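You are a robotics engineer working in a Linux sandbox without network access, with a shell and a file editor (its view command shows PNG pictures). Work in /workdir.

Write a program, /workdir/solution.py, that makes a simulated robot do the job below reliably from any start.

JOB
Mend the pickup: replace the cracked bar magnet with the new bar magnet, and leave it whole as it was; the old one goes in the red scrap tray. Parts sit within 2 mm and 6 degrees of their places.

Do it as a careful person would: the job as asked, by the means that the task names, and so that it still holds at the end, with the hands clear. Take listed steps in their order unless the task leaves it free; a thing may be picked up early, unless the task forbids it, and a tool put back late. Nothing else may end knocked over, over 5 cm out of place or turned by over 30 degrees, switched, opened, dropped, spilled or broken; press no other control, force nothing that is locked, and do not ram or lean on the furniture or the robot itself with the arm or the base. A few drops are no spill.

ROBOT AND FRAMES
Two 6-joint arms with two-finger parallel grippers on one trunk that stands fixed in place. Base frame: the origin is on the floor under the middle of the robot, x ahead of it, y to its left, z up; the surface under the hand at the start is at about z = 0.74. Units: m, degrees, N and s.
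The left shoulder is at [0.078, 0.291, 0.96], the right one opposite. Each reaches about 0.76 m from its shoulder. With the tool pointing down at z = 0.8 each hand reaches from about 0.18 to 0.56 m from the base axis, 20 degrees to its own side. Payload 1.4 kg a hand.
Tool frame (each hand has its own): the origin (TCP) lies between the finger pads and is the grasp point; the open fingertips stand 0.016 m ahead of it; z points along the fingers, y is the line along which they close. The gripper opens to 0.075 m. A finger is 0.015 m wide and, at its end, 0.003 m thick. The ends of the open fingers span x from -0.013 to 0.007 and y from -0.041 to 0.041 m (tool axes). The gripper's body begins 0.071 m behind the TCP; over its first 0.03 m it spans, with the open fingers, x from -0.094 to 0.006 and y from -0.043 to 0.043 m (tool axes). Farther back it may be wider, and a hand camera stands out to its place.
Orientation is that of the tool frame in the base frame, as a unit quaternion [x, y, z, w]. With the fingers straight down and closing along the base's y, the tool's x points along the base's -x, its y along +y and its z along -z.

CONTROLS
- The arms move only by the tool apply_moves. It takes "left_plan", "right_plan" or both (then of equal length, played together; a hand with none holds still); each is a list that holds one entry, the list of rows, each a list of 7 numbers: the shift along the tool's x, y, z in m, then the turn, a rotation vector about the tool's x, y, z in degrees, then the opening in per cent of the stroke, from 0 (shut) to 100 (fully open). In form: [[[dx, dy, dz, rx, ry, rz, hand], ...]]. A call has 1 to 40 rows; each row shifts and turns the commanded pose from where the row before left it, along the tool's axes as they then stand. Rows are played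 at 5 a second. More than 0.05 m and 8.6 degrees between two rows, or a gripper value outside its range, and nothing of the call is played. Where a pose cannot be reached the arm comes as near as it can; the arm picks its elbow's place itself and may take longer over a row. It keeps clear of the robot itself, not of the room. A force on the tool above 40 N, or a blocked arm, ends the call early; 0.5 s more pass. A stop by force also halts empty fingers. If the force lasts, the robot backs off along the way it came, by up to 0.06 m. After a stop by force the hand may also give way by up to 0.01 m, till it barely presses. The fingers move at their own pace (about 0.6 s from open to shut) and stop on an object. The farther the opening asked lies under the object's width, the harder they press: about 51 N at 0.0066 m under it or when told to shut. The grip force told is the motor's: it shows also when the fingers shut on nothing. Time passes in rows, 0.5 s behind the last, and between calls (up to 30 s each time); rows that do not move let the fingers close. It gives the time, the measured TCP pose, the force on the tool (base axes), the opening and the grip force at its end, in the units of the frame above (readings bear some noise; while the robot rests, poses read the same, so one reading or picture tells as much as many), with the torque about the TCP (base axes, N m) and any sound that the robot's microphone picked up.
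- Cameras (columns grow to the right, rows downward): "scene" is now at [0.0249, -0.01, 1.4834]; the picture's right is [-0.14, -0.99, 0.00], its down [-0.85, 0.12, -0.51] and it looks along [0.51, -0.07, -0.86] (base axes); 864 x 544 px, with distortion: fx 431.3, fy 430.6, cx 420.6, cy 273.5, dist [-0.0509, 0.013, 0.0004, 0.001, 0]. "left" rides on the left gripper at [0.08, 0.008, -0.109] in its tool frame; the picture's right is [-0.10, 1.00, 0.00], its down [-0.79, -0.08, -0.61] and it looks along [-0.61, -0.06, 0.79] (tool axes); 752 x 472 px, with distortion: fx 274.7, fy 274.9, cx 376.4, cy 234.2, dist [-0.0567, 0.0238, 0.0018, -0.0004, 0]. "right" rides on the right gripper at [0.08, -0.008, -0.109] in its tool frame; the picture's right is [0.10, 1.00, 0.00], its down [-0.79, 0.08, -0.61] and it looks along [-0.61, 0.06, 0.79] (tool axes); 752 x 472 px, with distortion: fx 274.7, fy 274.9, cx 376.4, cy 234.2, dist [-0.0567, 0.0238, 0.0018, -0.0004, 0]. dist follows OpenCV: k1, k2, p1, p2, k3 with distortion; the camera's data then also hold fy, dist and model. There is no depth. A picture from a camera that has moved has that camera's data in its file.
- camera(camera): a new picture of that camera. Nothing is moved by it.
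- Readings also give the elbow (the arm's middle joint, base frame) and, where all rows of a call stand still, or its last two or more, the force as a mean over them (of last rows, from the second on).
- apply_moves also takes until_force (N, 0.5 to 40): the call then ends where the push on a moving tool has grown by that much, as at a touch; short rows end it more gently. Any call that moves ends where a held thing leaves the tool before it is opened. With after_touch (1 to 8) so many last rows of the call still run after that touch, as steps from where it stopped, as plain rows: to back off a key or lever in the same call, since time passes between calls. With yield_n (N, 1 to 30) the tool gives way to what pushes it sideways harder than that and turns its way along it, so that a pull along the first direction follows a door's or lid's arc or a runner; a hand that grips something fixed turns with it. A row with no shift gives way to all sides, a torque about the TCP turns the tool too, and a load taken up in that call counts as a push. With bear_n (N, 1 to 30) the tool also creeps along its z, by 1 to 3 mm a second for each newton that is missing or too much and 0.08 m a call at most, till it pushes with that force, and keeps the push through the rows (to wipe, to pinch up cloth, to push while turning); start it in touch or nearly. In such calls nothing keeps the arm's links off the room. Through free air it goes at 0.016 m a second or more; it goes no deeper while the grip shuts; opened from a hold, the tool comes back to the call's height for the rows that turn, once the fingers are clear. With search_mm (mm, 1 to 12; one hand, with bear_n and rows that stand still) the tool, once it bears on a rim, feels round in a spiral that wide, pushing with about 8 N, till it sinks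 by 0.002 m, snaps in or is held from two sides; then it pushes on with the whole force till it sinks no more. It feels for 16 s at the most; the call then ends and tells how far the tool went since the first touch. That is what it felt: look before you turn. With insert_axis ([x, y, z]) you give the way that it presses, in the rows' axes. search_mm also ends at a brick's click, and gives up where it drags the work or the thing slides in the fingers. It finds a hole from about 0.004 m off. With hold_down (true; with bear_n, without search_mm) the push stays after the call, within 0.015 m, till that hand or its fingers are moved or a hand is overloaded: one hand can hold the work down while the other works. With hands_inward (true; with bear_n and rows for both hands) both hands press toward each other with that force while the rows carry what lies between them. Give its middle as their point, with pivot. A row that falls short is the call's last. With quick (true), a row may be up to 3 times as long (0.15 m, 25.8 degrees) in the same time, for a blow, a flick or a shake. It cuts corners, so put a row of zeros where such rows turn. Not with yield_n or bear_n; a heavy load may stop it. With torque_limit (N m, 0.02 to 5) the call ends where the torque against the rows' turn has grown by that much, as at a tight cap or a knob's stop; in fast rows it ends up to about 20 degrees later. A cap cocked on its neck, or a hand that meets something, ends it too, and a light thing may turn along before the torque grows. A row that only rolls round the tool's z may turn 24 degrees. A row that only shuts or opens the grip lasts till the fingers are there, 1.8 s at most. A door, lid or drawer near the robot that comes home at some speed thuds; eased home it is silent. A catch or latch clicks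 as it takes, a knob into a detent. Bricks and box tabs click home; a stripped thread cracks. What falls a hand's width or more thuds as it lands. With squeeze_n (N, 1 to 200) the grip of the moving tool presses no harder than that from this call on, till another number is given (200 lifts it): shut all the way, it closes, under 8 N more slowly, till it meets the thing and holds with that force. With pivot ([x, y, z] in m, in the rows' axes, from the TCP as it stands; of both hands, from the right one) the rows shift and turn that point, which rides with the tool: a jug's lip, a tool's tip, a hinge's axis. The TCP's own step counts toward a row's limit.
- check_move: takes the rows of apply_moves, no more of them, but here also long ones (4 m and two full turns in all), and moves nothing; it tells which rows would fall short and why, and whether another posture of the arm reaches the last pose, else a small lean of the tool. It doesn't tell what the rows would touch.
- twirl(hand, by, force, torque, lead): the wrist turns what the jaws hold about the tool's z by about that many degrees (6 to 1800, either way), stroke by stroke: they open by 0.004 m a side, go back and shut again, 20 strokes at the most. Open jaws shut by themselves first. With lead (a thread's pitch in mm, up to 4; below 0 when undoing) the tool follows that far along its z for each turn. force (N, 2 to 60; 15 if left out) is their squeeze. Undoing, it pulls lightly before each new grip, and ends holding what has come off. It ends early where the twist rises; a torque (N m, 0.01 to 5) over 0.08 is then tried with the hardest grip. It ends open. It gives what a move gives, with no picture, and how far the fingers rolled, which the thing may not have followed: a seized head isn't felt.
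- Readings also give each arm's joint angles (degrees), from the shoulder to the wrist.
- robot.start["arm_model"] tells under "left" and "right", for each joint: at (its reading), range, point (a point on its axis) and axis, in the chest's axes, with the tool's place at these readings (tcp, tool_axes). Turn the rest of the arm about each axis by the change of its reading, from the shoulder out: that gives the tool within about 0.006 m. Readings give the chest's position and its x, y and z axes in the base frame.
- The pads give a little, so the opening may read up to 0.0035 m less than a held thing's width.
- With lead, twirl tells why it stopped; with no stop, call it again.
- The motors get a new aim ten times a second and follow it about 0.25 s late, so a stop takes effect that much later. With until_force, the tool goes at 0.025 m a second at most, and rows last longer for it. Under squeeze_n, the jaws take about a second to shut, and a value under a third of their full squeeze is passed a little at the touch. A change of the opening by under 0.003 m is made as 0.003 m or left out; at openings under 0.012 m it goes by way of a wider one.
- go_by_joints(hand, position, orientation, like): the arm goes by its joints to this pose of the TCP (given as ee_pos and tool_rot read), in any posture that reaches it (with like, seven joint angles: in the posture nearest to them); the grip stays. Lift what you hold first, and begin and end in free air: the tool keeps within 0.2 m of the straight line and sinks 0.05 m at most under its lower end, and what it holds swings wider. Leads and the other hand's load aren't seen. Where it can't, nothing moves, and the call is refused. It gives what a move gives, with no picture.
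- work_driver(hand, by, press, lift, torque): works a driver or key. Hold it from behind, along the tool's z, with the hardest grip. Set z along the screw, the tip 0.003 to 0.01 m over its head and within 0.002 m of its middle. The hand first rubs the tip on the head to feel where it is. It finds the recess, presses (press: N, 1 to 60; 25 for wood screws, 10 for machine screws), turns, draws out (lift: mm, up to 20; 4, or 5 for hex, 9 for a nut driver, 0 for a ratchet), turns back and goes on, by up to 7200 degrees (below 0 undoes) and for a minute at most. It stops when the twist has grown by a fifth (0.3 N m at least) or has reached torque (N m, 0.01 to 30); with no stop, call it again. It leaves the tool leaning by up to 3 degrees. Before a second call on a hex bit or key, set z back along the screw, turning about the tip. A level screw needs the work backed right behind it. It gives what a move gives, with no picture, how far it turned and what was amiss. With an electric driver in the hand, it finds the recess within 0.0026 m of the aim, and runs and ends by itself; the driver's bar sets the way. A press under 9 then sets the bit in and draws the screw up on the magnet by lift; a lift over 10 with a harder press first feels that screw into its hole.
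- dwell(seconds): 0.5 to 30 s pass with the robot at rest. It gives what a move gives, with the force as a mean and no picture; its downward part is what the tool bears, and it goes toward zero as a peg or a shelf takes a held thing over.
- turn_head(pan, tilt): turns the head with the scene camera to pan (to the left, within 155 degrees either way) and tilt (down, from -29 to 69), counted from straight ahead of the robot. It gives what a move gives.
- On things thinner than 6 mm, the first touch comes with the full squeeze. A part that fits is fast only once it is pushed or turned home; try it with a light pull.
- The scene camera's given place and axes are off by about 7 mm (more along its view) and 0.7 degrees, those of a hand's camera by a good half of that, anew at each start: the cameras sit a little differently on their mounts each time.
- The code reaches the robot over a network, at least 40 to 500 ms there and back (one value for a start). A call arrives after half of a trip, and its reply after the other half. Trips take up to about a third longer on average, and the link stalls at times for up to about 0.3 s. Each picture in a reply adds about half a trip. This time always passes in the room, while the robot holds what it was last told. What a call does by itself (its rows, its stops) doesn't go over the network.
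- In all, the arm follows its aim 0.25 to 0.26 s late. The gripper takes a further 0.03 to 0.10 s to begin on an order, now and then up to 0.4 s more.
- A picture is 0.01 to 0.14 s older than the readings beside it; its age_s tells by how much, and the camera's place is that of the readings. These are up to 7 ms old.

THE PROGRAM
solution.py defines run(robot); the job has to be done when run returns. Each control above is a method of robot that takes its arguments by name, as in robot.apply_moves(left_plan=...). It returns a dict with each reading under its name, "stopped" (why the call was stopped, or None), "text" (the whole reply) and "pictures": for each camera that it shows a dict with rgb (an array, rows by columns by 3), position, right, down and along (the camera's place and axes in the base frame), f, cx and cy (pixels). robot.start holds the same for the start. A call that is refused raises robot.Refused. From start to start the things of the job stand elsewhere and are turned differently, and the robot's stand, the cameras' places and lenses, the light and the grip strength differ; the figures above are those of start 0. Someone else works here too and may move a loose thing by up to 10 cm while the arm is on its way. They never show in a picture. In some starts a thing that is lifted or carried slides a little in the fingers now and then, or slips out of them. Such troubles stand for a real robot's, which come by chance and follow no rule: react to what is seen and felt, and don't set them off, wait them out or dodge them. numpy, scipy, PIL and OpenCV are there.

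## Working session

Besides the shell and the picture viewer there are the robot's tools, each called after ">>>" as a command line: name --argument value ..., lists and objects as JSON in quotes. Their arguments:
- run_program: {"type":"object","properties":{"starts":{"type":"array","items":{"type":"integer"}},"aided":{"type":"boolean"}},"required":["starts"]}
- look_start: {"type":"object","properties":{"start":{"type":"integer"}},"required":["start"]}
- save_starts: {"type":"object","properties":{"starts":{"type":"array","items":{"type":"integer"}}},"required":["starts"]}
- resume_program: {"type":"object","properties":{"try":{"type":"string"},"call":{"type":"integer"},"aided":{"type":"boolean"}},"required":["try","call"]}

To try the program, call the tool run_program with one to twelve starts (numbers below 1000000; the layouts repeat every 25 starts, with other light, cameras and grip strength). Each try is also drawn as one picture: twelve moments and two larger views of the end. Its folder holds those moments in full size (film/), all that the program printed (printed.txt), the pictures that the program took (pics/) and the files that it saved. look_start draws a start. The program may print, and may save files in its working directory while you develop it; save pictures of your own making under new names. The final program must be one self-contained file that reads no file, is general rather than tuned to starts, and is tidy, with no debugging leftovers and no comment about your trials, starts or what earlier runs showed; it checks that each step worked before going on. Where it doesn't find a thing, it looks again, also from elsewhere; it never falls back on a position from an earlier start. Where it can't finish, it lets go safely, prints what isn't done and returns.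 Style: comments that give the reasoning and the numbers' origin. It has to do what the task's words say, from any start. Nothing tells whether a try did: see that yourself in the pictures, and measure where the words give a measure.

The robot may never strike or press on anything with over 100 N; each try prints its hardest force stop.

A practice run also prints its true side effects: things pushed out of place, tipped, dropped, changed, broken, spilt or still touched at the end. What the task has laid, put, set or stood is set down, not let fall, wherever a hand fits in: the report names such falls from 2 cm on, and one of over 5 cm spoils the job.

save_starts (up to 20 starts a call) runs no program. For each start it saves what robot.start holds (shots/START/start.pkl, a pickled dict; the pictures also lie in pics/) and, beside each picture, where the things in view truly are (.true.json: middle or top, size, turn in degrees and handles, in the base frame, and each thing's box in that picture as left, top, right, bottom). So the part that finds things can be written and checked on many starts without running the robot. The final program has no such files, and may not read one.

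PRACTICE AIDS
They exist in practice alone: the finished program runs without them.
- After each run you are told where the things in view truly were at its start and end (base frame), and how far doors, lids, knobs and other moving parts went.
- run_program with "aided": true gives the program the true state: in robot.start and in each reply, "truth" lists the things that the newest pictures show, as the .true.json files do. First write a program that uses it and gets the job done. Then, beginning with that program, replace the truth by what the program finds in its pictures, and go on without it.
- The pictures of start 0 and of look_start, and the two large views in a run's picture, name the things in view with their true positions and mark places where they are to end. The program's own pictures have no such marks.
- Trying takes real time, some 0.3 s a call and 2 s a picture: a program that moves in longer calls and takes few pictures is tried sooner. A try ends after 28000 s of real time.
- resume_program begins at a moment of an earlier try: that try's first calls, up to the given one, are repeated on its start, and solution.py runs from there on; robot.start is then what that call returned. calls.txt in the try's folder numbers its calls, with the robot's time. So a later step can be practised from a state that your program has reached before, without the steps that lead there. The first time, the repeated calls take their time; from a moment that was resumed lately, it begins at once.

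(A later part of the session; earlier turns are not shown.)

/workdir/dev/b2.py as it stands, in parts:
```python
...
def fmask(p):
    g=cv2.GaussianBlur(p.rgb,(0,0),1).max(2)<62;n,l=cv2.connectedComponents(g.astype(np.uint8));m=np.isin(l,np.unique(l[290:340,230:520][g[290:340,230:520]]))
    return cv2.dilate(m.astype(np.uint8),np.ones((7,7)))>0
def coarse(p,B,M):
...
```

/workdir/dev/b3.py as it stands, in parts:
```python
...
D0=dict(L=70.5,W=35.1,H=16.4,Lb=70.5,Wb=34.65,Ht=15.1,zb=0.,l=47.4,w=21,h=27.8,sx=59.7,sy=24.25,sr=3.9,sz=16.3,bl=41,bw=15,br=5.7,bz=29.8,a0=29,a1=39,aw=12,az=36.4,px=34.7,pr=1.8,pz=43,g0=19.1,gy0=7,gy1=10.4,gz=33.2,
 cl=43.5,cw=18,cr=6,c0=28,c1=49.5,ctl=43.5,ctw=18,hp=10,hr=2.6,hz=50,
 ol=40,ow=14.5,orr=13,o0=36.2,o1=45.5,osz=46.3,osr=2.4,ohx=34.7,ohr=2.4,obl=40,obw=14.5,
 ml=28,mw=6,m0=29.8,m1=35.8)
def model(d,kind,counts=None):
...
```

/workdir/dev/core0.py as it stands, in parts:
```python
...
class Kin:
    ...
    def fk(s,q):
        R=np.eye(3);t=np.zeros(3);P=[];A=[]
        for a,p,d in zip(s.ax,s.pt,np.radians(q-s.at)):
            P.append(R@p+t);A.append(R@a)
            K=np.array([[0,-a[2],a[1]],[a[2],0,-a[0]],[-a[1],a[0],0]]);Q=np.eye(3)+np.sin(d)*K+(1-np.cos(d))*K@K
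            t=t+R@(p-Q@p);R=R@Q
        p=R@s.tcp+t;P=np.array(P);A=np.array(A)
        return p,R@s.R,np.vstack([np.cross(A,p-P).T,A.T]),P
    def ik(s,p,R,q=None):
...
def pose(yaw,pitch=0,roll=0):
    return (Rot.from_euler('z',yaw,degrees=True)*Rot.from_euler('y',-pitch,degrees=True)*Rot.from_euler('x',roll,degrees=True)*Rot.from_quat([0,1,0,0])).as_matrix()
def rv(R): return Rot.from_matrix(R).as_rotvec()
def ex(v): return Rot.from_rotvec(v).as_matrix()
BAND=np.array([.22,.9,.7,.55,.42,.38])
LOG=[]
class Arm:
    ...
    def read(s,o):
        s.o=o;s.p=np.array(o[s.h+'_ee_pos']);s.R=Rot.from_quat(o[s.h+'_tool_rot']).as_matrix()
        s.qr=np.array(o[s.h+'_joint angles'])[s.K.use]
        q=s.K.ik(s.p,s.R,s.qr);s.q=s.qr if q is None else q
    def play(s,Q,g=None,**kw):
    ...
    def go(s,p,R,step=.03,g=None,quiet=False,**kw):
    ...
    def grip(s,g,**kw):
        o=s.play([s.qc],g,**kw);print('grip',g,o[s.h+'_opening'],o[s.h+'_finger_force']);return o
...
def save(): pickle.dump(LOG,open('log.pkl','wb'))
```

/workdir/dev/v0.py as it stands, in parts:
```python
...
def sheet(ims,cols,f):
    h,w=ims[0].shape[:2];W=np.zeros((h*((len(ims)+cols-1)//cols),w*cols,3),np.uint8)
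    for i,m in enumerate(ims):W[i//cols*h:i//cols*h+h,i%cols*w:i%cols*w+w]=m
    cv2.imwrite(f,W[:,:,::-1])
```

View /workdir/pics/m1.png

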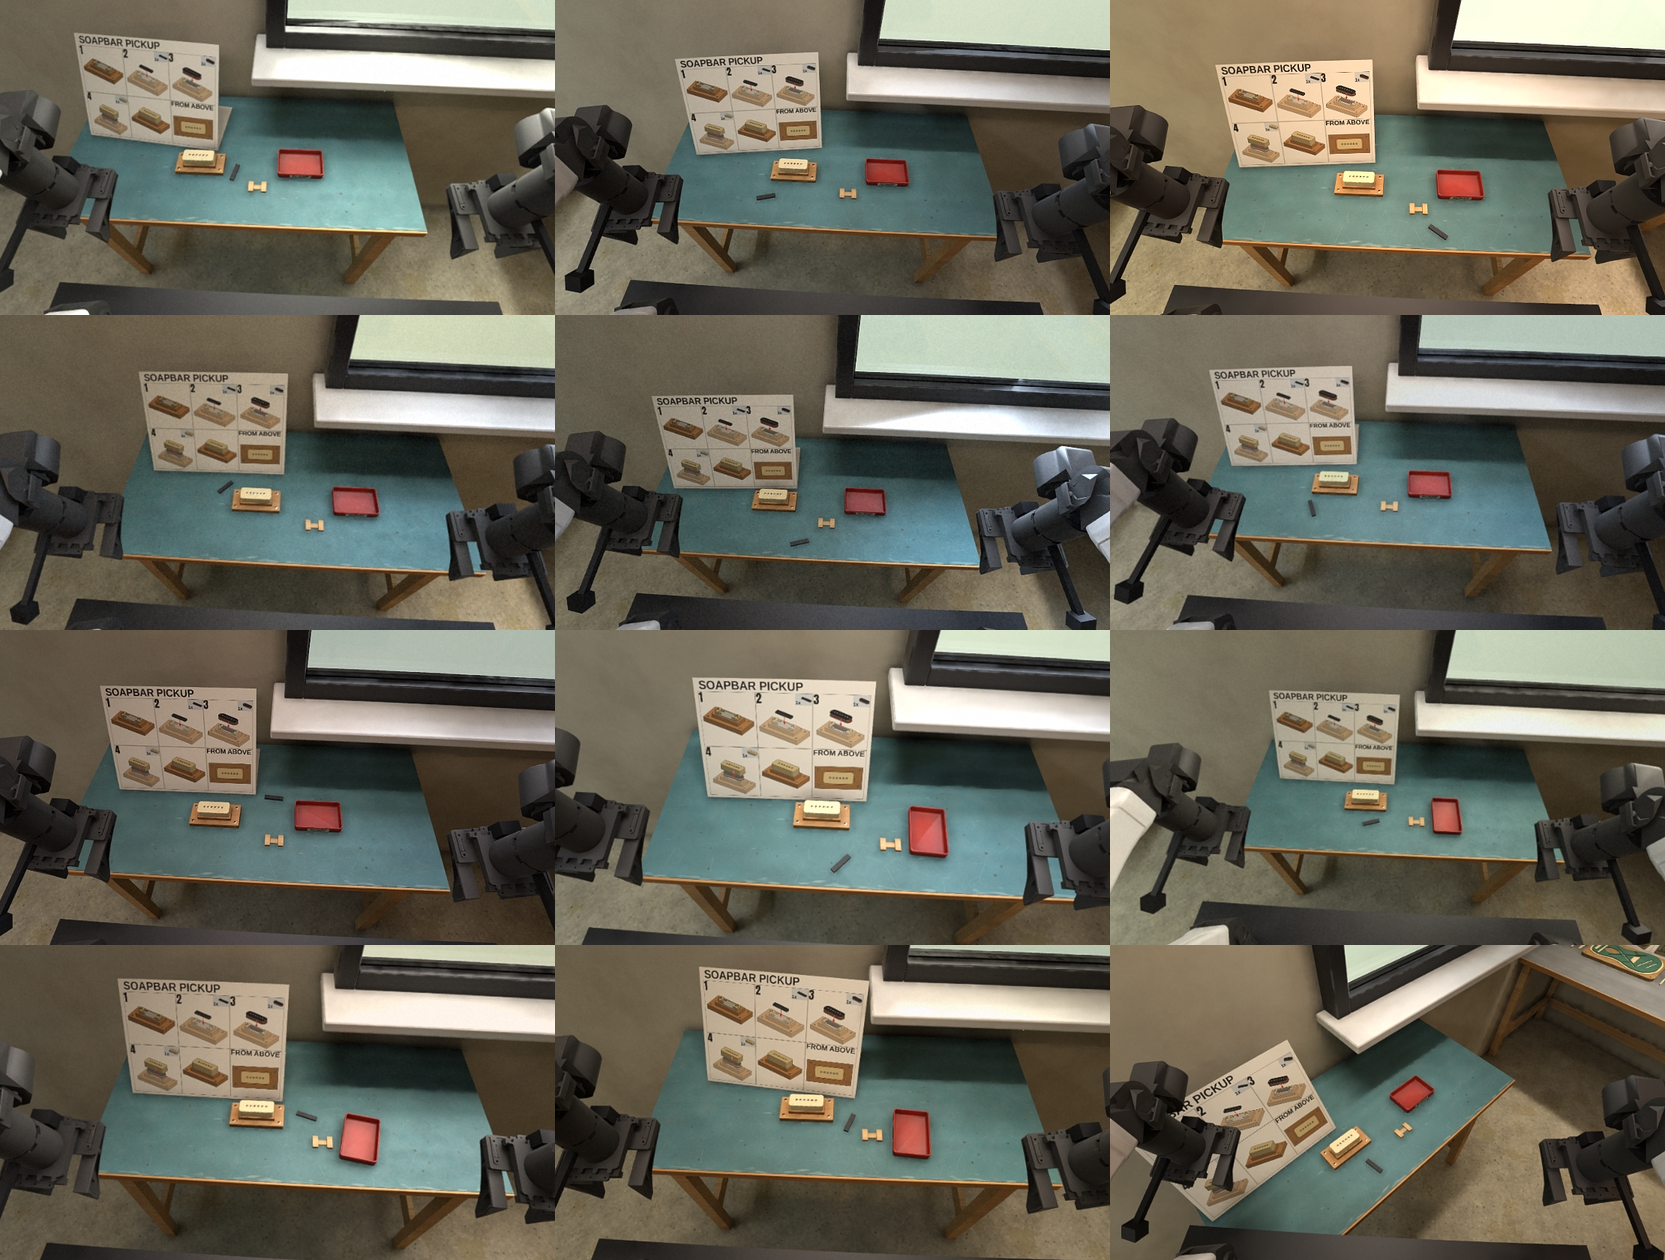

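```bash
cd /workdir; cat > dev/c1.py <<'E'
import sys,glob;sys.path.insert(0,'dev')
from v0 import *
S=[1,2,7,8,11,13,17,19,21,22,23,24]
ims=[]
for s in S:
    L=pickle.load(open(f'runs/010_start{s}/log.pkl','rb'))
    P=[e for e in L if e[0]=='pic']
    e=[e for e in P if e[2]=='cover'][1]
    ims.append(cv2.resize(e[3]['rgb'][0:472,120:640],None,fx=.8,fy=.8,interpolation=cv2.INTER_AREA))
sheet(ims,4,'pics/m1.png')
E
python dev/c1.py
cat > dev/c2.py <<'E'
import sys,glob;sys.path.insert(0,'dev')
from v0 import *
np.set_printoptions(precision=2,suppress=True,linewidth=220,formatter={'float':lambda x:'%6.2f'%x})
for s in map(int,sys.argv[1:]):
    L=pickle.load(open(f'runs/010_start{s}/log.pkl','rb'))
    M=[e for e in L if e[0]=='move' and e[1]=='left']
    print(s)
    qp=None
    for e in M[4:]:
        q=e[5]
        if qp is not None: print(len(e[2]),'dq',q-qp,'lag',e[2][-1]-q,'F',np.array(e[6]['left_wrist_force']))
        qp=q
    print(q)
E
python dev/c2.py 21 7
```

```text
21
6 dq [ 33.43  19.43  -4.43 -19.86   2.46  13.44] lag [  0.11   0.63  -0.53  -0.51   0.44  -0.01] F [ -0.20   1.20  -0.30]
12 dq [  2.07  50.18 -53.11   7.50 -20.60 -65.62] lag [  0.43   1.49  -1.31   1.20  -0.38  -0.88] F [ -5.50   2.90  -0.30]
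3 dq [ -2.61  22.80 -28.15   7.13  -0.26  -3.82] lag [ -0.12   0.33   0.32  -0.00  -0.55   0.02] F [ -6.50   2.50  -0.60]
1 dq [  0.32  -0.16   4.58  -4.02  -0.27   0.18] lag [ -0.05  -1.39   1.93  -1.83  -0.28   0.43] F [  7.00  -1.80   0.60]
1 dq [ -0.29   0.07  -0.12  -0.03   0.03  -0.12] lag [ -0.10  -1.49   1.61  -1.49   0.56   0.59] F [  1.40  -0.80  -1.30]
1 dq [  0.20  -0.04   0.01  -0.06   0.12   0.04] lag [  0.04  -1.54   1.66  -1.49   0.47   0.57] F [  1.60  -0.90  -0.30]
1 dq [ -0.13  -0.52   0.82  -0.66  -0.02   0.10] lag [ -0.15  -1.07   0.89  -0.88   0.50   0.49] F [ -0.10   0.30   0.00]
1 dq [  0.20   0.42  -0.12  -0.35   0.02   0.04] lag [  0.02   0.93   0.19  -0.58   0.50   0.54] F [ -2.40   0.80  -0.30]
1 dq [ -0.20  -0.06  -0.04   0.97   0.09   0.05] lag [ -0.05  -1.26   0.94  -0.09   0.41   0.51] F [ -1.50  -0.30  -0.50]
1 dq [  0.28  -0.19   0.18  -0.55  -0.05   0.14] lag [ -0.09  -1.08   0.75  -0.97  -0.44   0.37] F [ -2.40   1.20  -0.60]
1 dq [ -0.35   0.94  -2.71   0.72  -0.19  -0.56] lag [ -0.37   0.90   0.90  -0.62  -0.36  -0.19] F [ -6.70   1.70   0.60]
1 dq [ -0.10  -0.62   2.13  -1.02   0.34   0.20] lag [ -0.28  -0.67   0.46  -0.35   0.23   0.27] F [  6.90  -1.10   0.80]
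1 dq [ -0.09  -0.07   0.35   0.24  -0.56  -0.14] lag [ -0.20   1.53  -1.57   0.82  -0.10  -0.06] F [ -4.80   1.50  -0.10]
1 dq [  0.25  -1.45   3.23  -1.84   0.46   0.55] lag [  0.36  -1.10   0.53  -0.48   0.35   0.41] F [  4.80  -1.90  -0.10]
1 dq [  0.21  -0.26  -2.12   1.24  -0.06   0.01] lag [  0.19  -0.78   0.58  -0.27  -0.17   0.41] F [ -1.80   0.70  -0.70]
1 dq [  0.10  -0.07   1.64  -1.19  -0.05   0.12] lag [  0.09   1.44   0.94  -0.48   0.09   0.30] F [  2.00   0.00   0.60]
1 dq [ -0.25  -0.58   2.23  -0.99   0.09  -0.13] lag [ -0.02  -1.18   1.18  -0.97   0.37   0.20] F [  6.70  -2.70  -1.30]
1 dq [  0.33  -0.11   0.16  -0.05   0.07   0.24] lag [ -0.00  -1.08   1.02  -0.93   0.02   0.19] F [  1.20  -0.10   0.10]
1 dq [ -0.20  -0.09  -0.05  -0.10  -0.16  -0.31] lag [ -0.12  -0.17   1.07  -0.85  -0.32  -0.14] F [ -3.70   1.00   0.10]
[ 22.48  63.67  43.54  63.93  69.69 -66.09]
7
6 dq [ 32.47  19.97  -3.91 -20.19   1.83  12.81] lag [  0.62   0.43  -1.07  -0.44   1.04   0.32] F [  0.00   1.10  -1.10]
12 dq [  5.63  38.68 -34.63  -0.83 -19.81 -62.89] lag [  0.33   0.88  -0.81   0.77  -0.25  -0.46] F [ -4.00   1.40  -1.30]
3 dq [ -3.55  16.54 -14.31  -0.43  -0.05  -3.53] lag [ -0.18   0.79  -0.52  -0.02  -0.75  -0.45] F [ -6.00   1.60   0.00]
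1 dq [  0.32   1.22   3.27  -3.82  -0.12  -0.37] lag [  0.17   0.83   0.18  -0.93  -0.64  -0.08] F [ -1.50   0.00   1.40]
1 dq [ -0.35   0.62  -1.59  -0.05  -0.19   0.01] lag [ -0.08   0.20   0.08  -0.68  -0.45   0.76] F [  0.60  -0.70   0.00]
1 dq [  0.34  -0.19   0.84  -0.59   0.26   0.39] lag [  0.14  -1.03   0.35  -0.09   0.47   0.46] F [  3.30  -2.10  -2.20]
1 dq [ -0.32   0.11  -0.86   1.34  -0.47  -0.13] lag [ -0.06  -1.26   0.21  -0.20  -0.21  -0.01] F [ -1.70   0.30  -1.30]
1 dq [  0.35  -0.54   0.69  -1.14   0.64   0.64] lag [  0.15  -0.70   0.41  -0.29   0.24   0.04] F [  2.90  -0.50  -0.80]
1 dq [ -0.08   0.12  -0.22   0.71  -0.18  -0.25] lag [ -0.22   0.97  -0.03   0.11  -0.56  -0.65] F [  0.40  -0.30  -0.10]
1 dq [ -0.11  -0.01   0.13  -0.14  -0.18  -0.18] lag [ -0.07   0.99   0.50  -0.73  -0.39  -0.51] F [ -2.50   1.00   0.10]
1 dq [ -0.15   0.46  -0.51  -0.38   0.11  -0.58] lag [ -0.39   0.98  -0.23  -0.35  -0.29  -0.39] F [ -3.70   0.50  -0.20]
1 dq [ -0.16   0.08   0.16   0.43  -0.11   0.15] lag [ -0.26   0.91   0.49   0.15  -0.45   0.42] F [ -1.10  -0.30   0.20]
1 dq [  0.01   0.05   0.09  -0.38   0.02  -0.12] lag [ -0.26   0.84   0.40  -0.34  -0.16  -0.21] F [  0.90  -0.50   0.50]
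1 dq [  0.62  -0.55   1.11  -0.49   0.32   0.58] lag [  0.19  -1.44   0.84  -0.58   0.26   0.58] F [  1.00  -1.40  -0.10]
1 dq [ -0.28  -0.46   0.13  -0.06  -0.28   0.22] lag [  0.00  -1.04   0.74  -0.53  -0.38   0.37] F [  4.80  -1.90  -0.30]
1 dq [  0.27  -0.30   0.37  -0.29   0.27  -0.37] lag [  0.17  -0.75   0.38  -0.26   0.13  -0.22] F [  0.60   0.50  -1.40]
1 dq [ -0.11  -0.42   1.35  -0.90  -0.19   0.39] lag [  0.03  -0.70   0.33  -0.28  -0.46   0.33] F [  3.20  -0.70   0.00]
1 dq [  0.10   0.11  -0.14   0.31  -0.05  -0.28] lag [  0.20   1.10  -0.45   0.23  -0.41  -0.27] F [  0.20  -0.10   0.50]
1 dq [ -0.01   0.07  -0.04  -0.09   0.03   0.32] lag [  0.15   1.04  -0.39  -0.47  -0.08   0.26] F [ -1.60   1.40  -0.20]
[ 24.80  49.21  71.09  50.05  70.12 -63.33]
```

View /workdir/pics/m1.png

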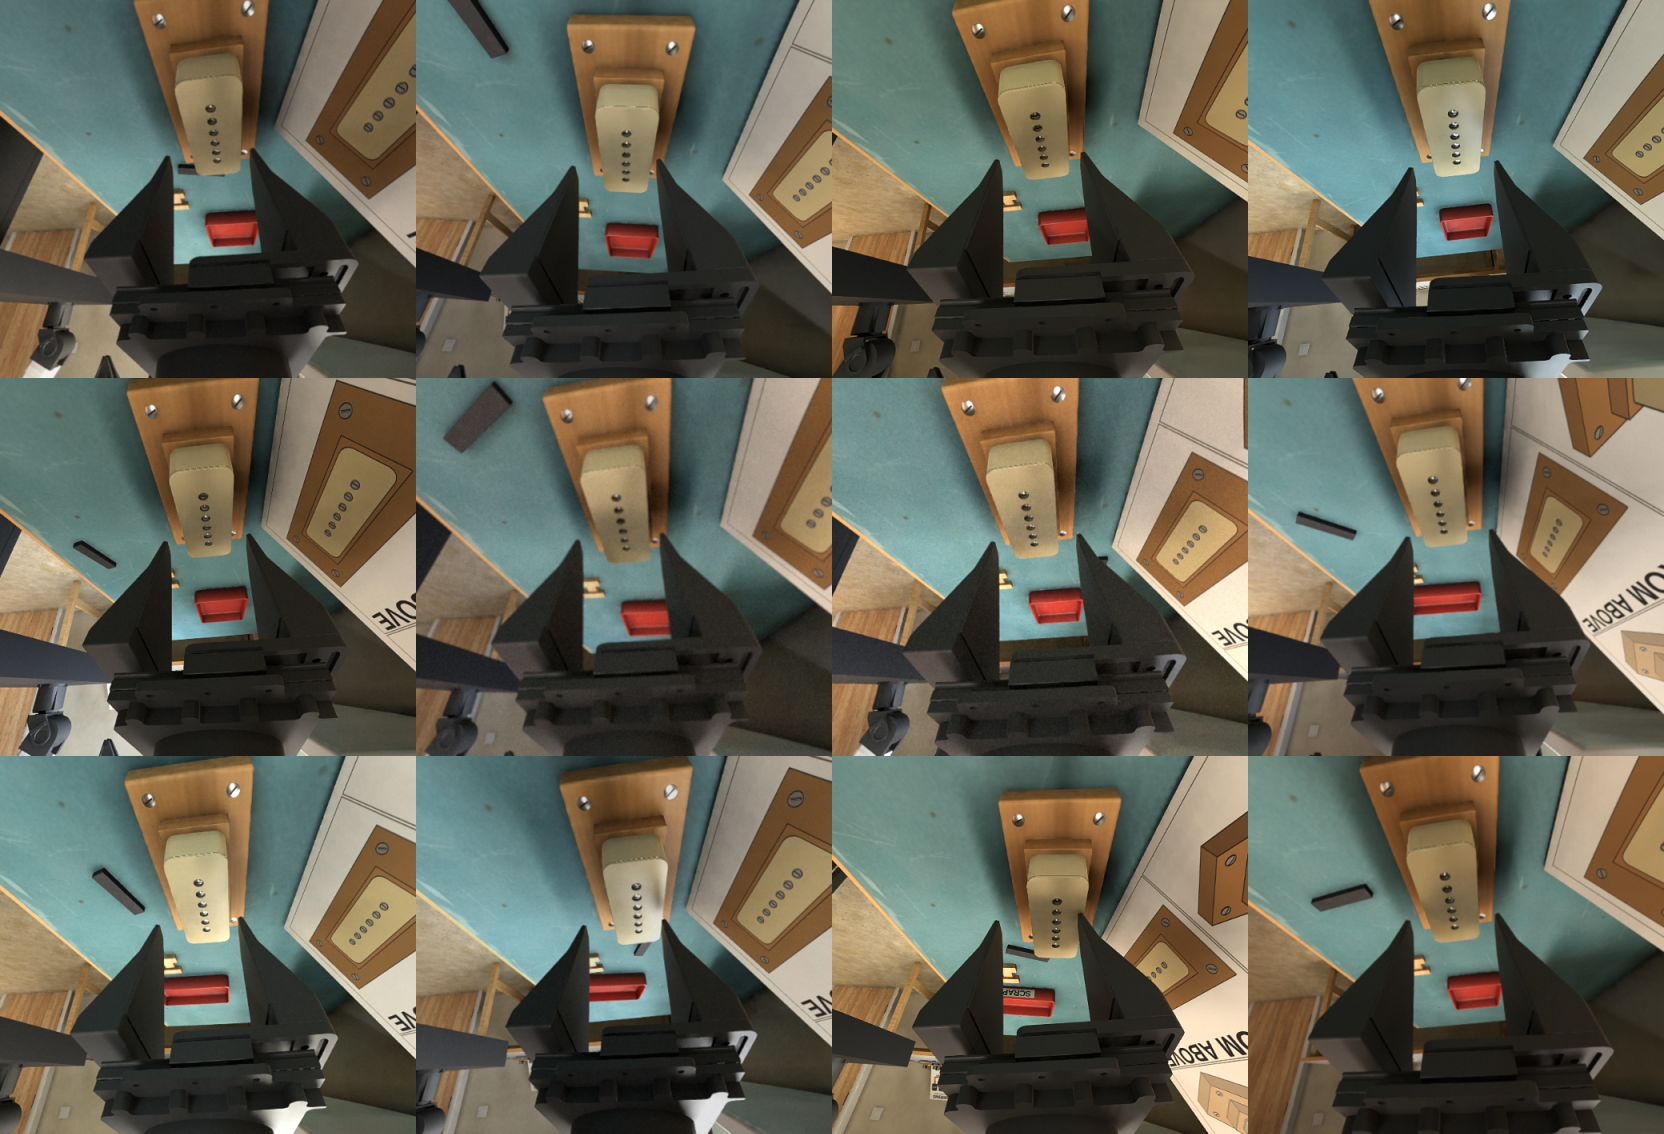

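```bash
cd /workdir; cat > dev/c3.py <<'E'
import sys,glob;sys.path.insert(0,'dev')
from b3 import *
np.set_printoptions(precision=2,suppress=True,linewidth=220,formatter={'float':lambda x:'%6.2f'%x})
D={**D0,**dict(L=70.38,W=35.02,Ht=14.62,Lb=70.2,Wb=34.64,zb=-.4,l=47.33,w=20.95,H=16.05,h=27.2,sx=59.52,sy=24.16,sr=3.94,sz=15.85,cl=43.89,cw=18.1,ctl=43.89,ctw=18.1,cr=6.36,c0=28.02,c1=50.3,hp=9.92,hr=3.11,hz=50.3)}
B=model(D,'cover')
out={}
for s in [1,2,7,8,11,13,17,19,21,22,23,24]:
    L=pickle.load(open(f'runs/010_start{s}/log.pkl','rb'))
    P=[e for e in L if e[0]=='pic'];t={t['name']:t for t in P[0][9]}['pickup cover']
    F=T(ex([0,0,np.radians(t['yaw'])]),[*t['centre'][:2],.74]);print(s);E=np.eye(4);out[s]=[]
    for k,e in enumerate([e for e in P if e[2] in('cover','fine')]):
        p=Pic(e[3]);m=fmask(p);M=inv(p.T@E)@F
        if k==0: M=coarse(p,B,M)
        M,q,r=fit(p,B,M,mask=m);C=F@inv(M);E=inv(p.T)@C
        Tt=T(e[5],e[4]);X=inv(Tt)@p.T;Tr=C@inv(X)
        out[s].append((C,Tt,e[6],e[7]))
        if len(sys.argv)>1 and str(s) in sys.argv[1:]:print(' q%.2f'%q,'tcp',1000*(Tr[:3,3]-e[4]),'rot',np.degrees(rv(Tr[:3,:3]@e[5].T)))
        elif k==1:print(' q%.2f'%q,'tcp',1000*(Tr[:3,3]-e[4]),'rot',np.degrees(rv(Tr[:3,:3]@e[5].T)))
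pickle.dump(out,open('dev/c3.pkl','wb'))
E
python dev/c3.py 1 7 21 23 | paste -sd' ' | sed 's/ q/\n q/g'
```

```text
1 
 q0.68 tcp [ -2.89   5.72   4.78] rot [ -0.30   1.05  -1.34] 
 q0.77 tcp [ -3.48   5.66   4.72] rot [  0.63   1.16  -1.40] 
 q0.53 tcp [ -3.14   6.48   4.20] rot [ -2.20   1.14  -0.96] 
 q0.57 tcp [ -3.08   4.98   3.86] rot [ -0.89   1.18  -0.86] 
 q0.55 tcp [ -3.24   2.71   3.61] rot [ -0.93   1.24  -0.98] 
 q0.81 tcp [ -3.33  -1.58   3.24] rot [  0.97   1.21  -1.13] 
 q0.80 tcp [ -2.93  -3.82   4.69] rot [  0.95   1.17  -1.44] 2 
 q0.79 tcp [ -0.83   5.64  -3.78] rot [  2.36   4.90   4.22] 7 
 q0.87 tcp [ -1.64  -5.52   1.12] rot [ -0.96  -1.09  -3.32] 
 q0.86 tcp [ -0.75  -2.92   1.22] rot [ -1.04  -1.01  -3.06] 
 q0.85 tcp [ -1.72  -4.80  -0.01] rot [ -0.98  -0.98  -3.27] 
 q0.84 tcp [ -1.27  -4.31   1.04] rot [ -0.99  -1.02  -3.17] 
 q0.86 tcp [ -1.77  -5.13   0.90] rot [ -1.01  -0.97  -3.33] 
 q0.84 tcp [ -0.83  -2.90   0.27] rot [ -1.00  -0.93  -2.99] 
 q0.82 tcp [ -0.73  -2.99   0.96] rot [ -1.02  -1.04  -3.01] 8 
 q0.84 tcp [ -3.39  -1.63   1.84] rot [ -2.53  -3.16   1.81] 11 
 q0.81 tcp [ -1.57   4.58   4.50] rot [ -0.56  -1.55   0.84] 13 
 q0.64 tcp [  0.78   6.34  -0.87] rot [  3.31   1.84  -2.99] 17 
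 q0.87 tcp [ -0.51  -2.42  -0.89] rot [ -0.33   0.27  -1.35] 19 
 q0.71 tcp [  2.45   5.07   3.71] rot [ -0.73  -0.69  -0.29] 21 
 q0.86 tcp [  0.77   3.58  -2.70] rot [  1.58   0.16  -0.57] 
 q0.85 tcp [  2.15   5.92  -2.79] rot [  1.59   0.30  -0.41] 
 q0.85 tcp [  1.31   3.99  -3.06] rot [  1.57   0.21  -0.62] 
 q0.85 tcp [  2.71   6.11  -2.85] rot [  1.60   0.13  -0.40] 
 q0.64 tcp [  2.11   8.22  -1.39] rot [  0.06  -0.09  -0.38] 
 q0.86 tcp [  2.32   5.53  -1.87] rot [  1.56   0.12  -0.43] 
 q0.83 tcp [  2.00   4.80  -2.15] rot [  1.58   0.05  -0.37] 22 
 q0.43 tcp [ 13.56   5.73  28.42] rot [ -8.65  -4.33   0.21] 23 
 q0.41 tcp [ 14.55   3.99  -9.16] rot [ 11.05  -6.91   2.76] 
 q0.23 tcp [ 15.35   5.89  -9.67] rot [  9.70  -4.07   3.52] 
 q0.40 tcp [ 16.63   9.44  -8.14] rot [  6.26  -1.34   3.59] 
 q0.45 tcp [ 18.64  13.47  -5.58] rot [  5.18  -0.41   3.48] 
 q0.38 tcp [ 20.16  10.84  -7.04] rot [  5.49   1.34   3.15] 
 q0.46 tcp [ 22.01  13.73  -5.21] rot [  5.17   1.67   2.56] 
 q0.42 tcp [ 23.50  17.10   0.20] rot [  6.10   3.78   1.64] 24 
 q0.79 tcp [  6.65  -2.83  -4.75] rot [  1.87  -0.85  -1.67]
```

```bash
cd /workdir; cat > dev/e2.py <<'E'
def run(robot):
    try: main(robot)
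    finally: save()
def main(robot):
    L=Arm(robot,'left');Rr=Arm(robot,'right')
    Rr.go([.21,-.33,1.0],pose(0,10),quiet=True)
    T={t['name']:t for t in robot.start['truth']}
    L.grip(50)
    c=np.array(T['pickup cover']['centre']);y=T['pickup cover']['yaw'];R=pose(y,25)
    L.go([.3,.2,.96],pose(-20,15),quiet=True);L.go(c+[-.06,0,.12],R,quiet=True);L.go(c+[-.005,0,.07],R,quiet=True)
    p0=c+[-.005,0,.07];q0=L.K.ik(p0,R,L.q);sg=np.array([1,1,1,-1,1,1])
    LOG.append(('mark','stairs'))
    for k in list(range(0,13))+list(range(11,-13,-1))+list(range(-11,13)):
        L.play([q0+sg*BAND*k*.2])
    rng=np.random.default_rng(0)
    for rows,n,a0,a1 in ((1,16,2.,.2),(2,10,2.,.2),(1,38,2,.1),(3,12,1.8,.3),(1,8,2.,.3)):
        LOG.append(('mark',f'dither {rows} {n} {a0} {a1}'))
        for i in range(8):
            q=L.K.ik(p0+rng.normal(0,.002,3),R,q0);Q=[];s=rng.choice([-1,1],6);prev=L.qc
            for k,a in enumerate(np.linspace(a0,a1,n)):
                t=q+s*(-1)**k*a*BAND;Q+=[prev+(t-prev)*(j+1)/rows for j in range(rows)];prev=t
            L.play(Q+[q])
E
cat dev/core0.py dev/e2.py > solution.py
```

```text
(no output)
```

>>> run_program --starts '[21,7,23]' --aided true

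```text
start 21: the program crashed; ended at 56 s after 67 calls; force stops 0; side effects: none; picture: runs/011_start21/film.png
truly, at the start (base frame, m): new bar magnet middle [0.467, 0.058, 0.743], turned -72.0 degrees; wound bobbin middle [0.545, 0.08, 0.782], turned -90.0 degrees; pickup cover middle [0.545, 0.08, 0.779], turned -90.0 degrees; red scrap tray top [0.498, -0.187, 0.744], turned 0.0 degrees; magnet rest middle [0.475, -0.09, 0.744], turned -90.0 degrees; red scrap tray middle [0.498, -0.187, 0.752], turned 0.0 degrees; pickup leaflet middle [0.728, 0.193, 0.873], turned -91.0 degrees
truly, at the end (base frame, m): new bar magnet middle [0.467, 0.058, 0.743], turned -72.0 degrees; wound bobbin middle [0.545, 0.08, 0.782], turned -90.0 degrees; pickup cover middle [0.545, 0.08, 0.779], turned -90.0 degrees; red scrap tray top [0.498, -0.187, 0.744], turned 0.0 degrees; magnet rest middle [0.475, -0.09, 0.744], turned -90.0 degrees; pickup leaflet middle [0.728, 0.193, 0.873], turned -91.0 degrees; red scrap tray middle [0.498, -0.187, 0.752], turned 0.0 degrees
grip 50 0.038 0.0
Traceback (most recent call last):
  File "solution.py", line 82, in run
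    try: main(robot)
         ~~~~^^^^^^^
  File "solution.py", line 102, in main
    L.play(Q+[q])
    ~~~~~~^^^^^^^
  File "solution.py", line 46, in play
    o=s.r.apply_moves(**{s.h+'_plan':[rows]},**kw);s.qc=Q[-1].copy();s.read(o)
Refused: row 1 steps farther than a row can; nothing moved

start 7: the program crashed; ended at 79 s after 72 calls; force stops 0; side effects: none; picture: runs/011_start7/film.png
truly, at the start (base frame, m): new bar magnet middle [0.359, -0.141, 0.743], turned -127.0 degrees; wound bobbin middle [0.495, 0.08, 0.782], turned -90.0 degrees; pickup cover middle [0.495, 0.08, 0.779], turned -90.0 degrees; red scrap tray top [0.505, -0.21, 0.744], turned -90.0 degrees; magnet rest middle [0.425, -0.09, 0.744], turned -90.0 degrees; red scrap tray middle [0.505, -0.21, 0.752], turned -90.0 degrees; pickup leaflet middle [0.658, 0.256, 0.873], turned -85.0 degrees
truly, at the end (base frame, m): new bar magnet middle [0.359, -0.141, 0.743], turned -127.0 degrees; wound bobbin middle [0.495, 0.08, 0.782], turned -90.0 degrees; pickup cover middle [0.495, 0.08, 0.779], turned -90.0 degrees; red scrap tray top [0.505, -0.21, 0.744], turned -90.0 degrees; magnet rest middle [0.425, -0.09, 0.744], turned -90.0 degrees; pickup leaflet middle [0.658, 0.256, 0.873], turned -85.0 degrees; red scrap tray middle [0.505, -0.21, 0.752], turned -90.0 degrees
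grip 50 0.0381 0.1
Traceback (most recent call last):
  File "solution.py", line 82, in run
    try: main(robot)
         ~~~~^^^^^^^
  File "solution.py", line 102, in main
    L.play(Q+[q])
    ~~~~~~^^^^^^^
  File "solution.py", line 46, in play
    o=s.r.apply_moves(**{s.h+'_plan':[rows]},**kw);s.qc=Q[-1].copy();s.read(o)
Refused: row 2 steps farther than a row can; nothing moved

start 23: the program crashed; ended at 67 s after 67 calls; force stops 0; side effects: none; picture: runs/011_start23/film.png
truly, at the start (base frame, m): new bar magnet middle [0.511, -0.033, 0.743], turned 159.0 degrees; wound bobbin middle [0.545, 0.08, 0.782], turned -90.0 degrees; pickup cover middle [0.545, 0.08, 0.779], turned -90.0 degrees; red scrap tray top [0.48, -0.187, 0.744], turned 176.0 degrees; magnet rest middle [0.475, -0.09, 0.744], turned -90.0 degrees; red scrap tray middle [0.48, -0.187, 0.752], turned 176.0 degrees; pickup leaflet middle [0.709, 0.151, 0.873], turned -96.0 degrees
truly, at the end (base frame, m): new bar magnet middle [0.511, -0.033, 0.743], turned 159.0 degrees; wound bobbin middle [0.545, 0.08, 0.782], turned -90.0 degrees; pickup cover middle [0.545, 0.08, 0.779], turned -90.0 degrees; red scrap tray top [0.48, -0.187, 0.744], turned 176.0 degrees; pickup leaflet middle [0.709, 0.151, 0.873], turned -96.0 degrees; magnet rest middle [0.475, -0.09, 0.744], turned -90.0 degrees; red scrap tray middle [0.48, -0.187, 0.752], turned 176.0 degrees
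grip 50 0.0382 0.0
Traceback (most recent call last):
  File "solution.py", line 82, in run
    try: main(robot)
         ~~~~^^^^^^^
  File "solution.py", line 102, in main
    L.play(Q+[q])
    ~~~~~~^^^^^^^
  File "solution.py", line 46, in play
    o=s.r.apply_moves(**{s.h+'_plan':[rows]},**kw);s.qc=Q[-1].copy();s.read(o)
Refused: row 1 steps farther than a row can; nothing moved
```

```bash
cd /workdir; python -c "import matplotlib" ; cat > dev/c4.py <<'E'
import sys,glob;sys.path.insert(0,'dev')
from v0 import *
W=np.full((3*300,6*260,3),255,np.uint8)
for r,s in enumerate((21,7,23)):
    L=pickle.load(open(f'runs/011_start{s}/log.pkl','rb'))
    i=[k for k,e in enumerate(L) if e[0]=='mark'];M=L[i[0]+1:i[1]]
    qc=np.array([e[2][-1] for e in M]);q=np.array([e[5] for e in M]);q0=qc[0]
    for j in range(6):
        sc=110/np.abs(qc[:,j]-q0[j]).max();o=np.array([j*260+130,r*300+150])
        cv2.line(W,o+[-110,110],o+[110,-110],(200,200,200))
        P=np.c_[(qc[:,j]-q0[j])*sc,-(q[:,j]-q0[j])*sc]+o
        for k in range(len(P)-1):
            col=(255,0,0) if k<12 else (0,150,0) if k<36 else (0,0,255)
            cv2.line(W,P[k].astype(int),P[k+1].astype(int),col);cv2.circle(W,P[k+1].astype(int),2,col,-1)
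        cv2.putText(W,'s%d J%d +-%.2f'%(s,j,110/sc),o+[-120,-125],0,.5,(0,0,0))
cv2.imwrite('pics/m1.png',W)
E
python dev/c4.py
```

```text
Traceback (most recent call last):
  File "<string>", line 1, in <module>
    import matplotlib
ModuleNotFoundError: No module named 'matplotlib'
```

View /workdir/pics/m1.png

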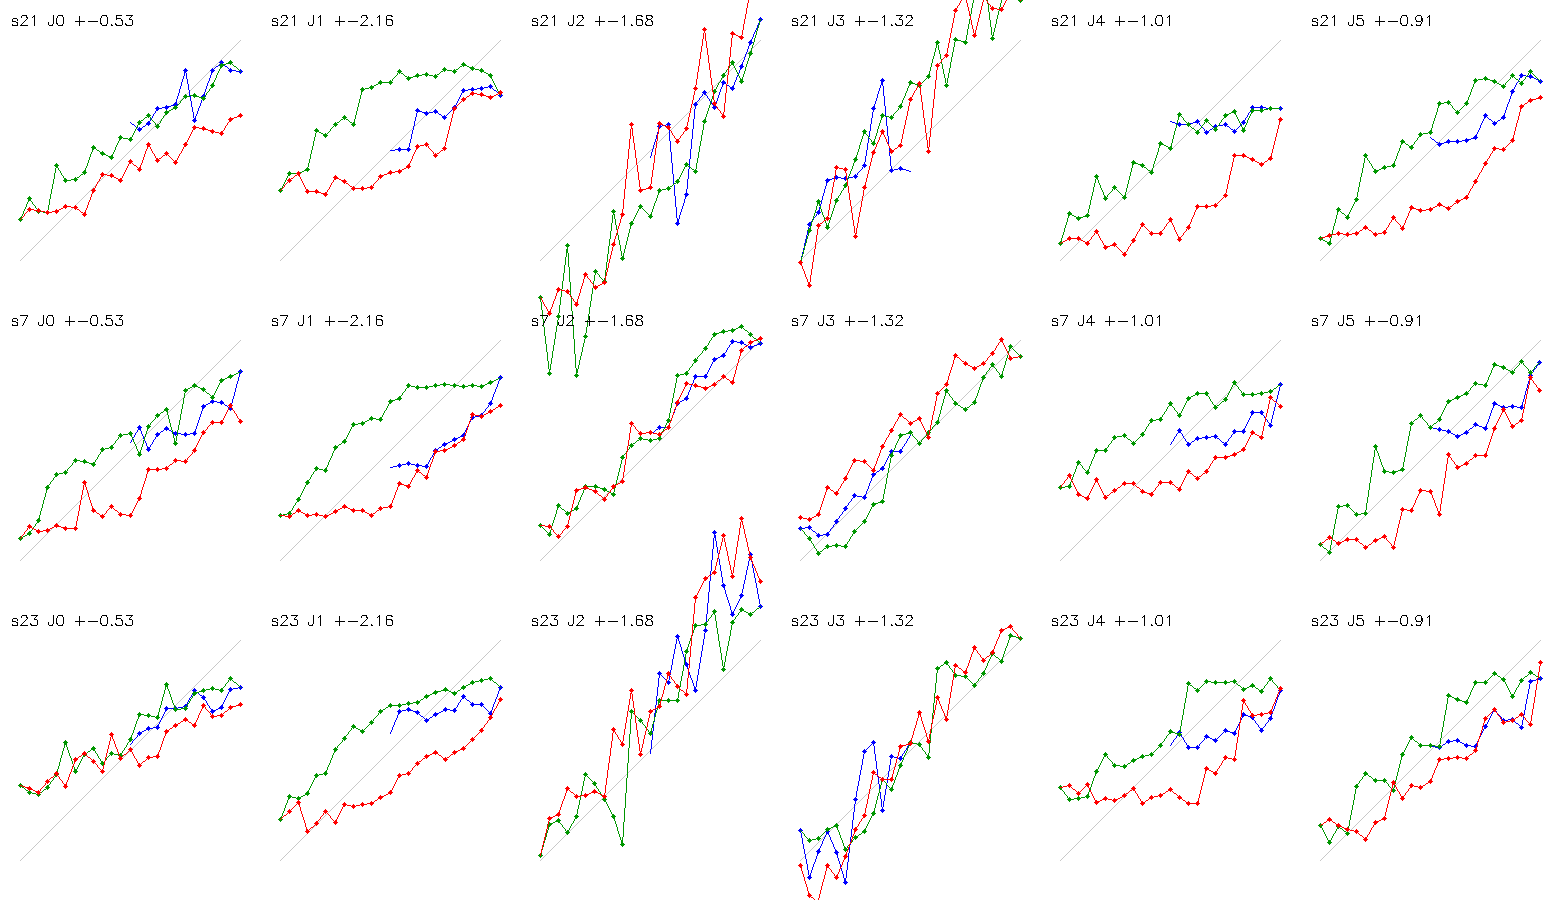

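```bash
cd /workdir; cat > dev/c5.py <<'E'
import sys,glob;sys.path.insert(0,'dev')
from v0 import *
from core0 import Kin
np.set_printoptions(precision=2,suppress=True,linewidth=220,formatter={'float':lambda x:'%6.2f'%x})
s=21
K=Kin(pickle.load(open(f'shots/{s}/start.pkl','rb')),'left')
L=pickle.load(open(f'runs/011_start{s}/log.pkl','rb'))
i=[k for k,e in enumerate(L) if e[0]=='mark'];M=L[i[0]+1:i[1]]
q0=M[0][2][-1];p0=K.fk(q0)[0]
print(M[3][6]['text'])
for e in M[8:40]:
    qr=np.array(e[6]['left_joint angles'])[K.use]
    print('c',e[2][-1]-q0,'jr',qr-q0,'ik',e[5]-q0,'p',1000*(np.array(e[6]['left_ee_pos'])-p0),'fk',1000*(K.fk(qr)[0]-p0))
E
python dev/c5.py
```

```text
t: 12.1
left_ee_pos: [0.5391, 0.0792, 0.847]
left_tool_rot: [0.691, 0.691, -0.153, 0.148]
left_wrist_force: [-4.1, 1.9, -0.6]
left_moment: [-0.02, 0.02, 0.0]
left_opening: 0.038
left_finger_force: 0.1
left_joint angles: [21.7, 61.9, 0.0, 40.7, 68.1, 67.1, -66.4]
left_elbow: [0.2949, 0.206, 1.0839]
right_ee_pos: [0.2082, -0.3294, 1.0]
right_tool_rot: [0.0, 0.996, -0.003, 0.091]
right_wrist_force: [1.1, 0.7, 1.0]
right_moment: [-0.06, -0.05, -0.03]
right_opening: 0.0749
right_finger_force: 0.1
right_joint angles: [-10.1, -26.3, 0.0, 119.2, 76.9, 88.5, -9.9]
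right_elbow: [-0.0351, -0.2831, 1.197]
left joints allow a turn about the tool's z of: [50.0, -20.0]
chest position: [0.0, 0.0001, 0.96]
chest axes: [[1.0, 0.0, 0.0], [0.0, 1.0, 0.0], [0.0, 0.0, 1.0]]
head pan, tilt: [-10.4, 57.5]
c [  0.35   1.44   1.12  -0.88   0.67   0.61] jr [  0.23   1.07   1.32  -0.47   0.24   0.23] ik [  0.26   1.16   1.03  -0.33   0.25   0.27] p [ -5.90   0.50 -15.11] fk [ -6.23   0.86 -15.63]
c [  0.40   1.62   1.26  -0.99   0.76   0.68] jr [  0.33   1.07   1.22  -0.47   0.34   0.43] ik [  0.38   1.18   0.93  -0.36   0.39   0.49] p [ -5.90  -0.30 -14.91] fk [ -6.25   0.14 -15.21]
c [  0.44   1.80   1.40  -1.10   0.84   0.76] jr [  0.33   1.07   1.52  -0.87   0.34   0.43] ik [  0.42   1.20   1.27  -0.75   0.39   0.62] p [ -6.00  -0.70 -16.51] fk [ -5.88  -0.00 -16.50]
c [  0.48   1.98   1.54  -1.21   0.92   0.84] jr [  0.33   1.17   1.82  -0.97   0.34   0.63] ik [  0.38   1.25   1.64  -0.90   0.38   0.61] p [ -6.90   0.00 -18.61] fk [ -7.07   0.41 -18.74]
c [  0.53   2.16   1.68  -1.32   1.01   0.91] jr [  0.33   1.17   1.82  -1.27   0.34   0.63] ik [  0.38   1.08   2.00  -1.35   0.38   0.57] p [ -6.20  -0.20 -18.71] fk [ -5.89  -0.06 -18.66]
c [  0.48   1.98   1.54  -1.21   0.92   0.84] jr [  0.43   1.37   1.62  -1.07   0.34   0.63] ik [  0.42   1.46   1.47  -0.96   0.38   0.65] p [ -6.60  -0.50 -19.71] fk [ -6.67  -0.73 -19.53]
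c [  0.44   1.80   1.40  -1.10   0.84   0.76] jr [  0.33   1.37   1.52  -0.87   0.34   0.53] ik [  0.40   1.57   1.04  -0.62   0.36   0.55] p [ -6.30  -0.50 -18.71] fk [ -6.59   0.25 -19.12]
c [  0.40   1.62   1.26  -0.99   0.76   0.68] jr [  0.23   1.57   1.42  -0.97   0.34   0.53] ik [  0.31   1.60   1.33  -0.93   0.36   0.62] p [ -6.00   0.30 -20.21] fk [ -5.82   0.92 -20.38]
c [  0.35   1.44   1.12  -0.88   0.67   0.61] jr [  0.23   1.57   1.42  -0.67   0.34   0.53] ik [  0.25   1.69   1.14  -0.60   0.18   0.52] p [ -6.60   0.60 -20.11] fk [ -7.01   1.40 -20.46]
c [  0.31   1.26   0.98  -0.77   0.59   0.53] jr [  0.23   1.47   1.02  -0.47   0.34   0.53] ik [  0.26   1.55   0.90  -0.43   0.35   0.57] p [ -5.90   0.70 -17.91] fk [ -5.96   0.98 -17.77]
c [  0.26   1.08   0.84  -0.66   0.50   0.46] jr [  0.23   1.47   0.62  -0.17   0.34   0.53] ik [  0.26   1.58   0.43  -0.11   0.31   0.59] p [ -5.40   0.40 -16.11] fk [ -5.52   0.80 -15.98]
c [  0.22   0.90   0.70  -0.55   0.42   0.38] jr [  0.23   1.37  -0.28   0.23   0.24   0.53] ik [  0.20   1.44  -0.33   0.22   0.18   0.58] p [ -3.30  -0.30 -11.31] fk [ -3.43  -0.35 -10.95]
c [  0.18   0.72   0.56  -0.44   0.34   0.30] jr [  0.13   1.37  -0.08   0.03   0.24   0.33] ik [  0.18   1.47  -0.22   0.07   0.27   0.38] p [ -2.90   0.10 -12.11] fk [ -2.89   0.48 -11.84]
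c [  0.13   0.54   0.42  -0.33   0.25   0.23] jr [  0.13   1.37  -0.38   0.33   0.24   0.33] ik [  0.11   1.47  -0.48   0.41   0.16   0.31] p [ -3.00   0.50 -10.91] fk [ -2.89   0.48 -10.52]
c [  0.09   0.36   0.28  -0.22   0.17   0.15] jr [  0.13   1.37  -0.48   0.33   0.24   0.43] ik [  0.17   1.41  -0.58   0.39   0.23   0.39] p [ -2.60   0.00  -9.91] fk [ -2.57   0.32 -10.04]
c [  0.04   0.18   0.14  -0.11   0.08   0.08] jr [  0.03   1.47  -0.38   0.43   0.24   0.33] ik [  0.13   1.54  -0.61   0.52   0.33   0.39] p [ -3.00   0.80 -11.01] fk [ -3.10   1.55 -11.43]
c [  0.00   0.00   0.00   0.00   0.00   0.00] jr [  0.03   1.27  -0.98   0.73   0.04   0.13] ik [  0.05   1.33  -1.01   0.80   0.01   0.15] p [ -2.00   0.30  -7.21] fk [ -1.62   0.39  -6.84]
c [ -0.04  -0.18  -0.14   0.11  -0.08  -0.08] jr [  0.03   1.37  -0.88   0.73   0.04   0.03] ik [  0.06   1.33  -0.87   0.77   0.06   0.13] p [ -2.40   0.50  -7.91] fk [ -2.12   0.62  -8.19]
c [ -0.09  -0.36  -0.28   0.22  -0.17  -0.15] jr [ -0.07   1.07  -0.78   0.63  -0.16   0.03] ik [ -0.04   1.23  -1.12   0.88  -0.21   0.02] p [ -1.50   0.30  -5.71] fk [ -1.39   0.68  -5.89]
c [ -0.13  -0.54  -0.42   0.33  -0.25  -0.23] jr [ -0.07   1.07  -1.38   1.03  -0.16   0.03] ik [ -0.02   1.19  -1.66   1.29  -0.14   0.07] p [ -1.00   0.10  -3.01] fk [ -0.64   0.39  -3.18]
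c [ -0.18  -0.72  -0.56   0.44  -0.34  -0.30] jr [  0.03   0.77  -1.48   1.13  -0.16  -0.17] ik [  0.01   0.51  -0.95   0.77  -0.12  -0.13] p [ -0.40  -0.30  -0.21] fk [ -0.34  -0.66  -0.08]
c [ -0.22  -0.90  -0.70   0.55  -0.42  -0.38] jr [ -0.07   0.47  -1.68   1.13  -0.36  -0.17] ik [ -0.11   0.63  -2.00   1.33  -0.44  -0.14] p [  1.30  -0.80   3.69] fk [  1.11  -0.87   3.64]
c [ -0.26  -1.08  -0.84   0.66  -0.50  -0.46] jr [ -0.17   0.47  -1.78   1.33  -0.36  -0.17] ik [ -0.14   0.49  -1.86   1.29  -0.34  -0.18] p [  1.40  -0.20   4.19] fk [  1.08   0.13   4.03]
c [ -0.31  -1.26  -0.98   0.77  -0.59  -0.53] jr [ -0.17   0.37  -2.98   1.93  -0.36  -0.17] ik [ -0.14   0.28  -2.84   1.89  -0.44  -0.05] p [  2.90  -1.10  10.69] fk [  3.36  -0.77  10.46]
c [ -0.35  -1.44  -1.12   0.88  -0.67  -0.61] jr [ -0.17   0.37  -3.38   2.33  -0.36  -0.47] ik [ -0.08   0.38  -3.44   2.36  -0.24  -0.41] p [  3.30  -1.20  12.39] fk [  3.48  -0.72  12.22]
c [ -0.40  -1.62  -1.26   0.99  -0.76  -0.68] jr [ -0.27  -0.33  -1.48   1.33  -0.66  -0.57] ik [ -0.30  -0.37  -1.46   1.34  -0.60  -0.56] p [  1.80   0.50  10.09] fk [  1.66   0.07   9.84]
c [ -0.44  -1.80  -1.40   1.10  -0.84  -0.76] jr [ -0.27  -0.43  -2.58   1.83  -0.66  -0.47] ik [ -0.30  -0.46  -2.54   1.86  -0.63  -0.50] p [  3.80  -0.40  15.89] fk [  3.83  -0.81  15.85]
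c [ -0.48  -1.98  -1.54   1.21  -0.92  -0.84] jr [ -0.27  -0.53  -3.18   2.23  -0.56  -0.77] ik [ -0.23  -0.47  -3.42   2.37  -0.59  -0.77] p [  5.00  -1.30  19.99] fk [  4.93  -0.84  19.43]
c [ -0.53  -2.16  -1.68   1.32  -1.01  -0.91] jr [ -0.37  -0.73  -2.38   1.83  -0.86  -0.67] ik [ -0.33  -0.80  -2.26   1.80  -0.86  -0.74] p [  3.60  -0.60  17.69] fk [  3.87  -0.41  17.65]
c [ -0.48  -1.98  -1.54   1.21  -0.92  -0.84] jr [ -0.37  -0.73  -2.18   1.73  -0.86  -0.67] ik [ -0.28  -0.60  -2.49   1.92  -0.81  -0.71] p [  3.50  -0.90  16.99] fk [  3.53  -0.28  16.72]
c [ -0.44  -1.80  -1.40   1.10  -0.84  -0.76] jr [ -0.37  -0.73  -1.58   1.33  -0.86  -0.77] ik [ -0.29  -0.47  -2.12   1.68  -0.81  -0.69] p [  2.90  -0.60  14.09] fk [  2.98  -0.03  13.98]
c [ -0.40  -1.62  -1.26   0.99  -0.76  -0.68] jr [ -0.37  -0.83  -2.08   1.73  -0.86  -0.67] ik [ -0.30  -0.81  -2.16   1.70  -0.85  -0.70] p [  3.50  -0.90  17.39] fk [  3.32  -0.19  17.12]
```

```bash
cd /workdir; cat > dev/e2.py <<'E'
def run(robot):
    try: main(robot)
    finally: save()
def main(robot):
    L=Arm(robot,'left');Rr=Arm(robot,'right')
    Rr.go([.21,-.33,1.0],pose(0,10),quiet=True)
    T={t['name']:t for t in robot.start['truth']}
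    L.grip(50)
    c=np.array(T['pickup cover']['centre']);y=T['pickup cover']['yaw'];R=pose(y,25)
    L.go([.3,.2,.96],pose(-20,15),quiet=True);L.go(c+[-.06,0,.12],R,quiet=True);L.go(c+[-.005,0,.07],R,quiet=True)
    p0=c+[-.005,0,.07];q0=L.K.ik(p0,R,L.q);sg=np.array([1,1,1,-1,1,1])
    LOG.append(('mark','zero'))
    L.play([q0])
    for k in range(8): L.play([q0])
    LOG.append(('mark','dwell'))
    for k in range(4):
        o=robot.dwell(seconds=1);L.read(o);LOG.append(('move','left',np.array([q0]),0,{},L.q.copy(),o))
    LOG.append(('mark','tiny'))
    for k in range(12): L.play([L.K.ik(p0+[0,0,.0001*(k%2)],R,q0)])
    LOG.append(('mark','down'))
    for k in range(26): L.play([L.K.ik(p0+[0,0,-.001*k],R,q0)])
    LOG.append(('mark','up, five rows'))
    for k in range(26): L.play([L.K.ik(p0+[0,0,-.025+.001*(k+j/5)],R,q0) for j in range(5)])
E
cat dev/core0.py dev/e2.py > solution.py
```

```text
(no output)
```

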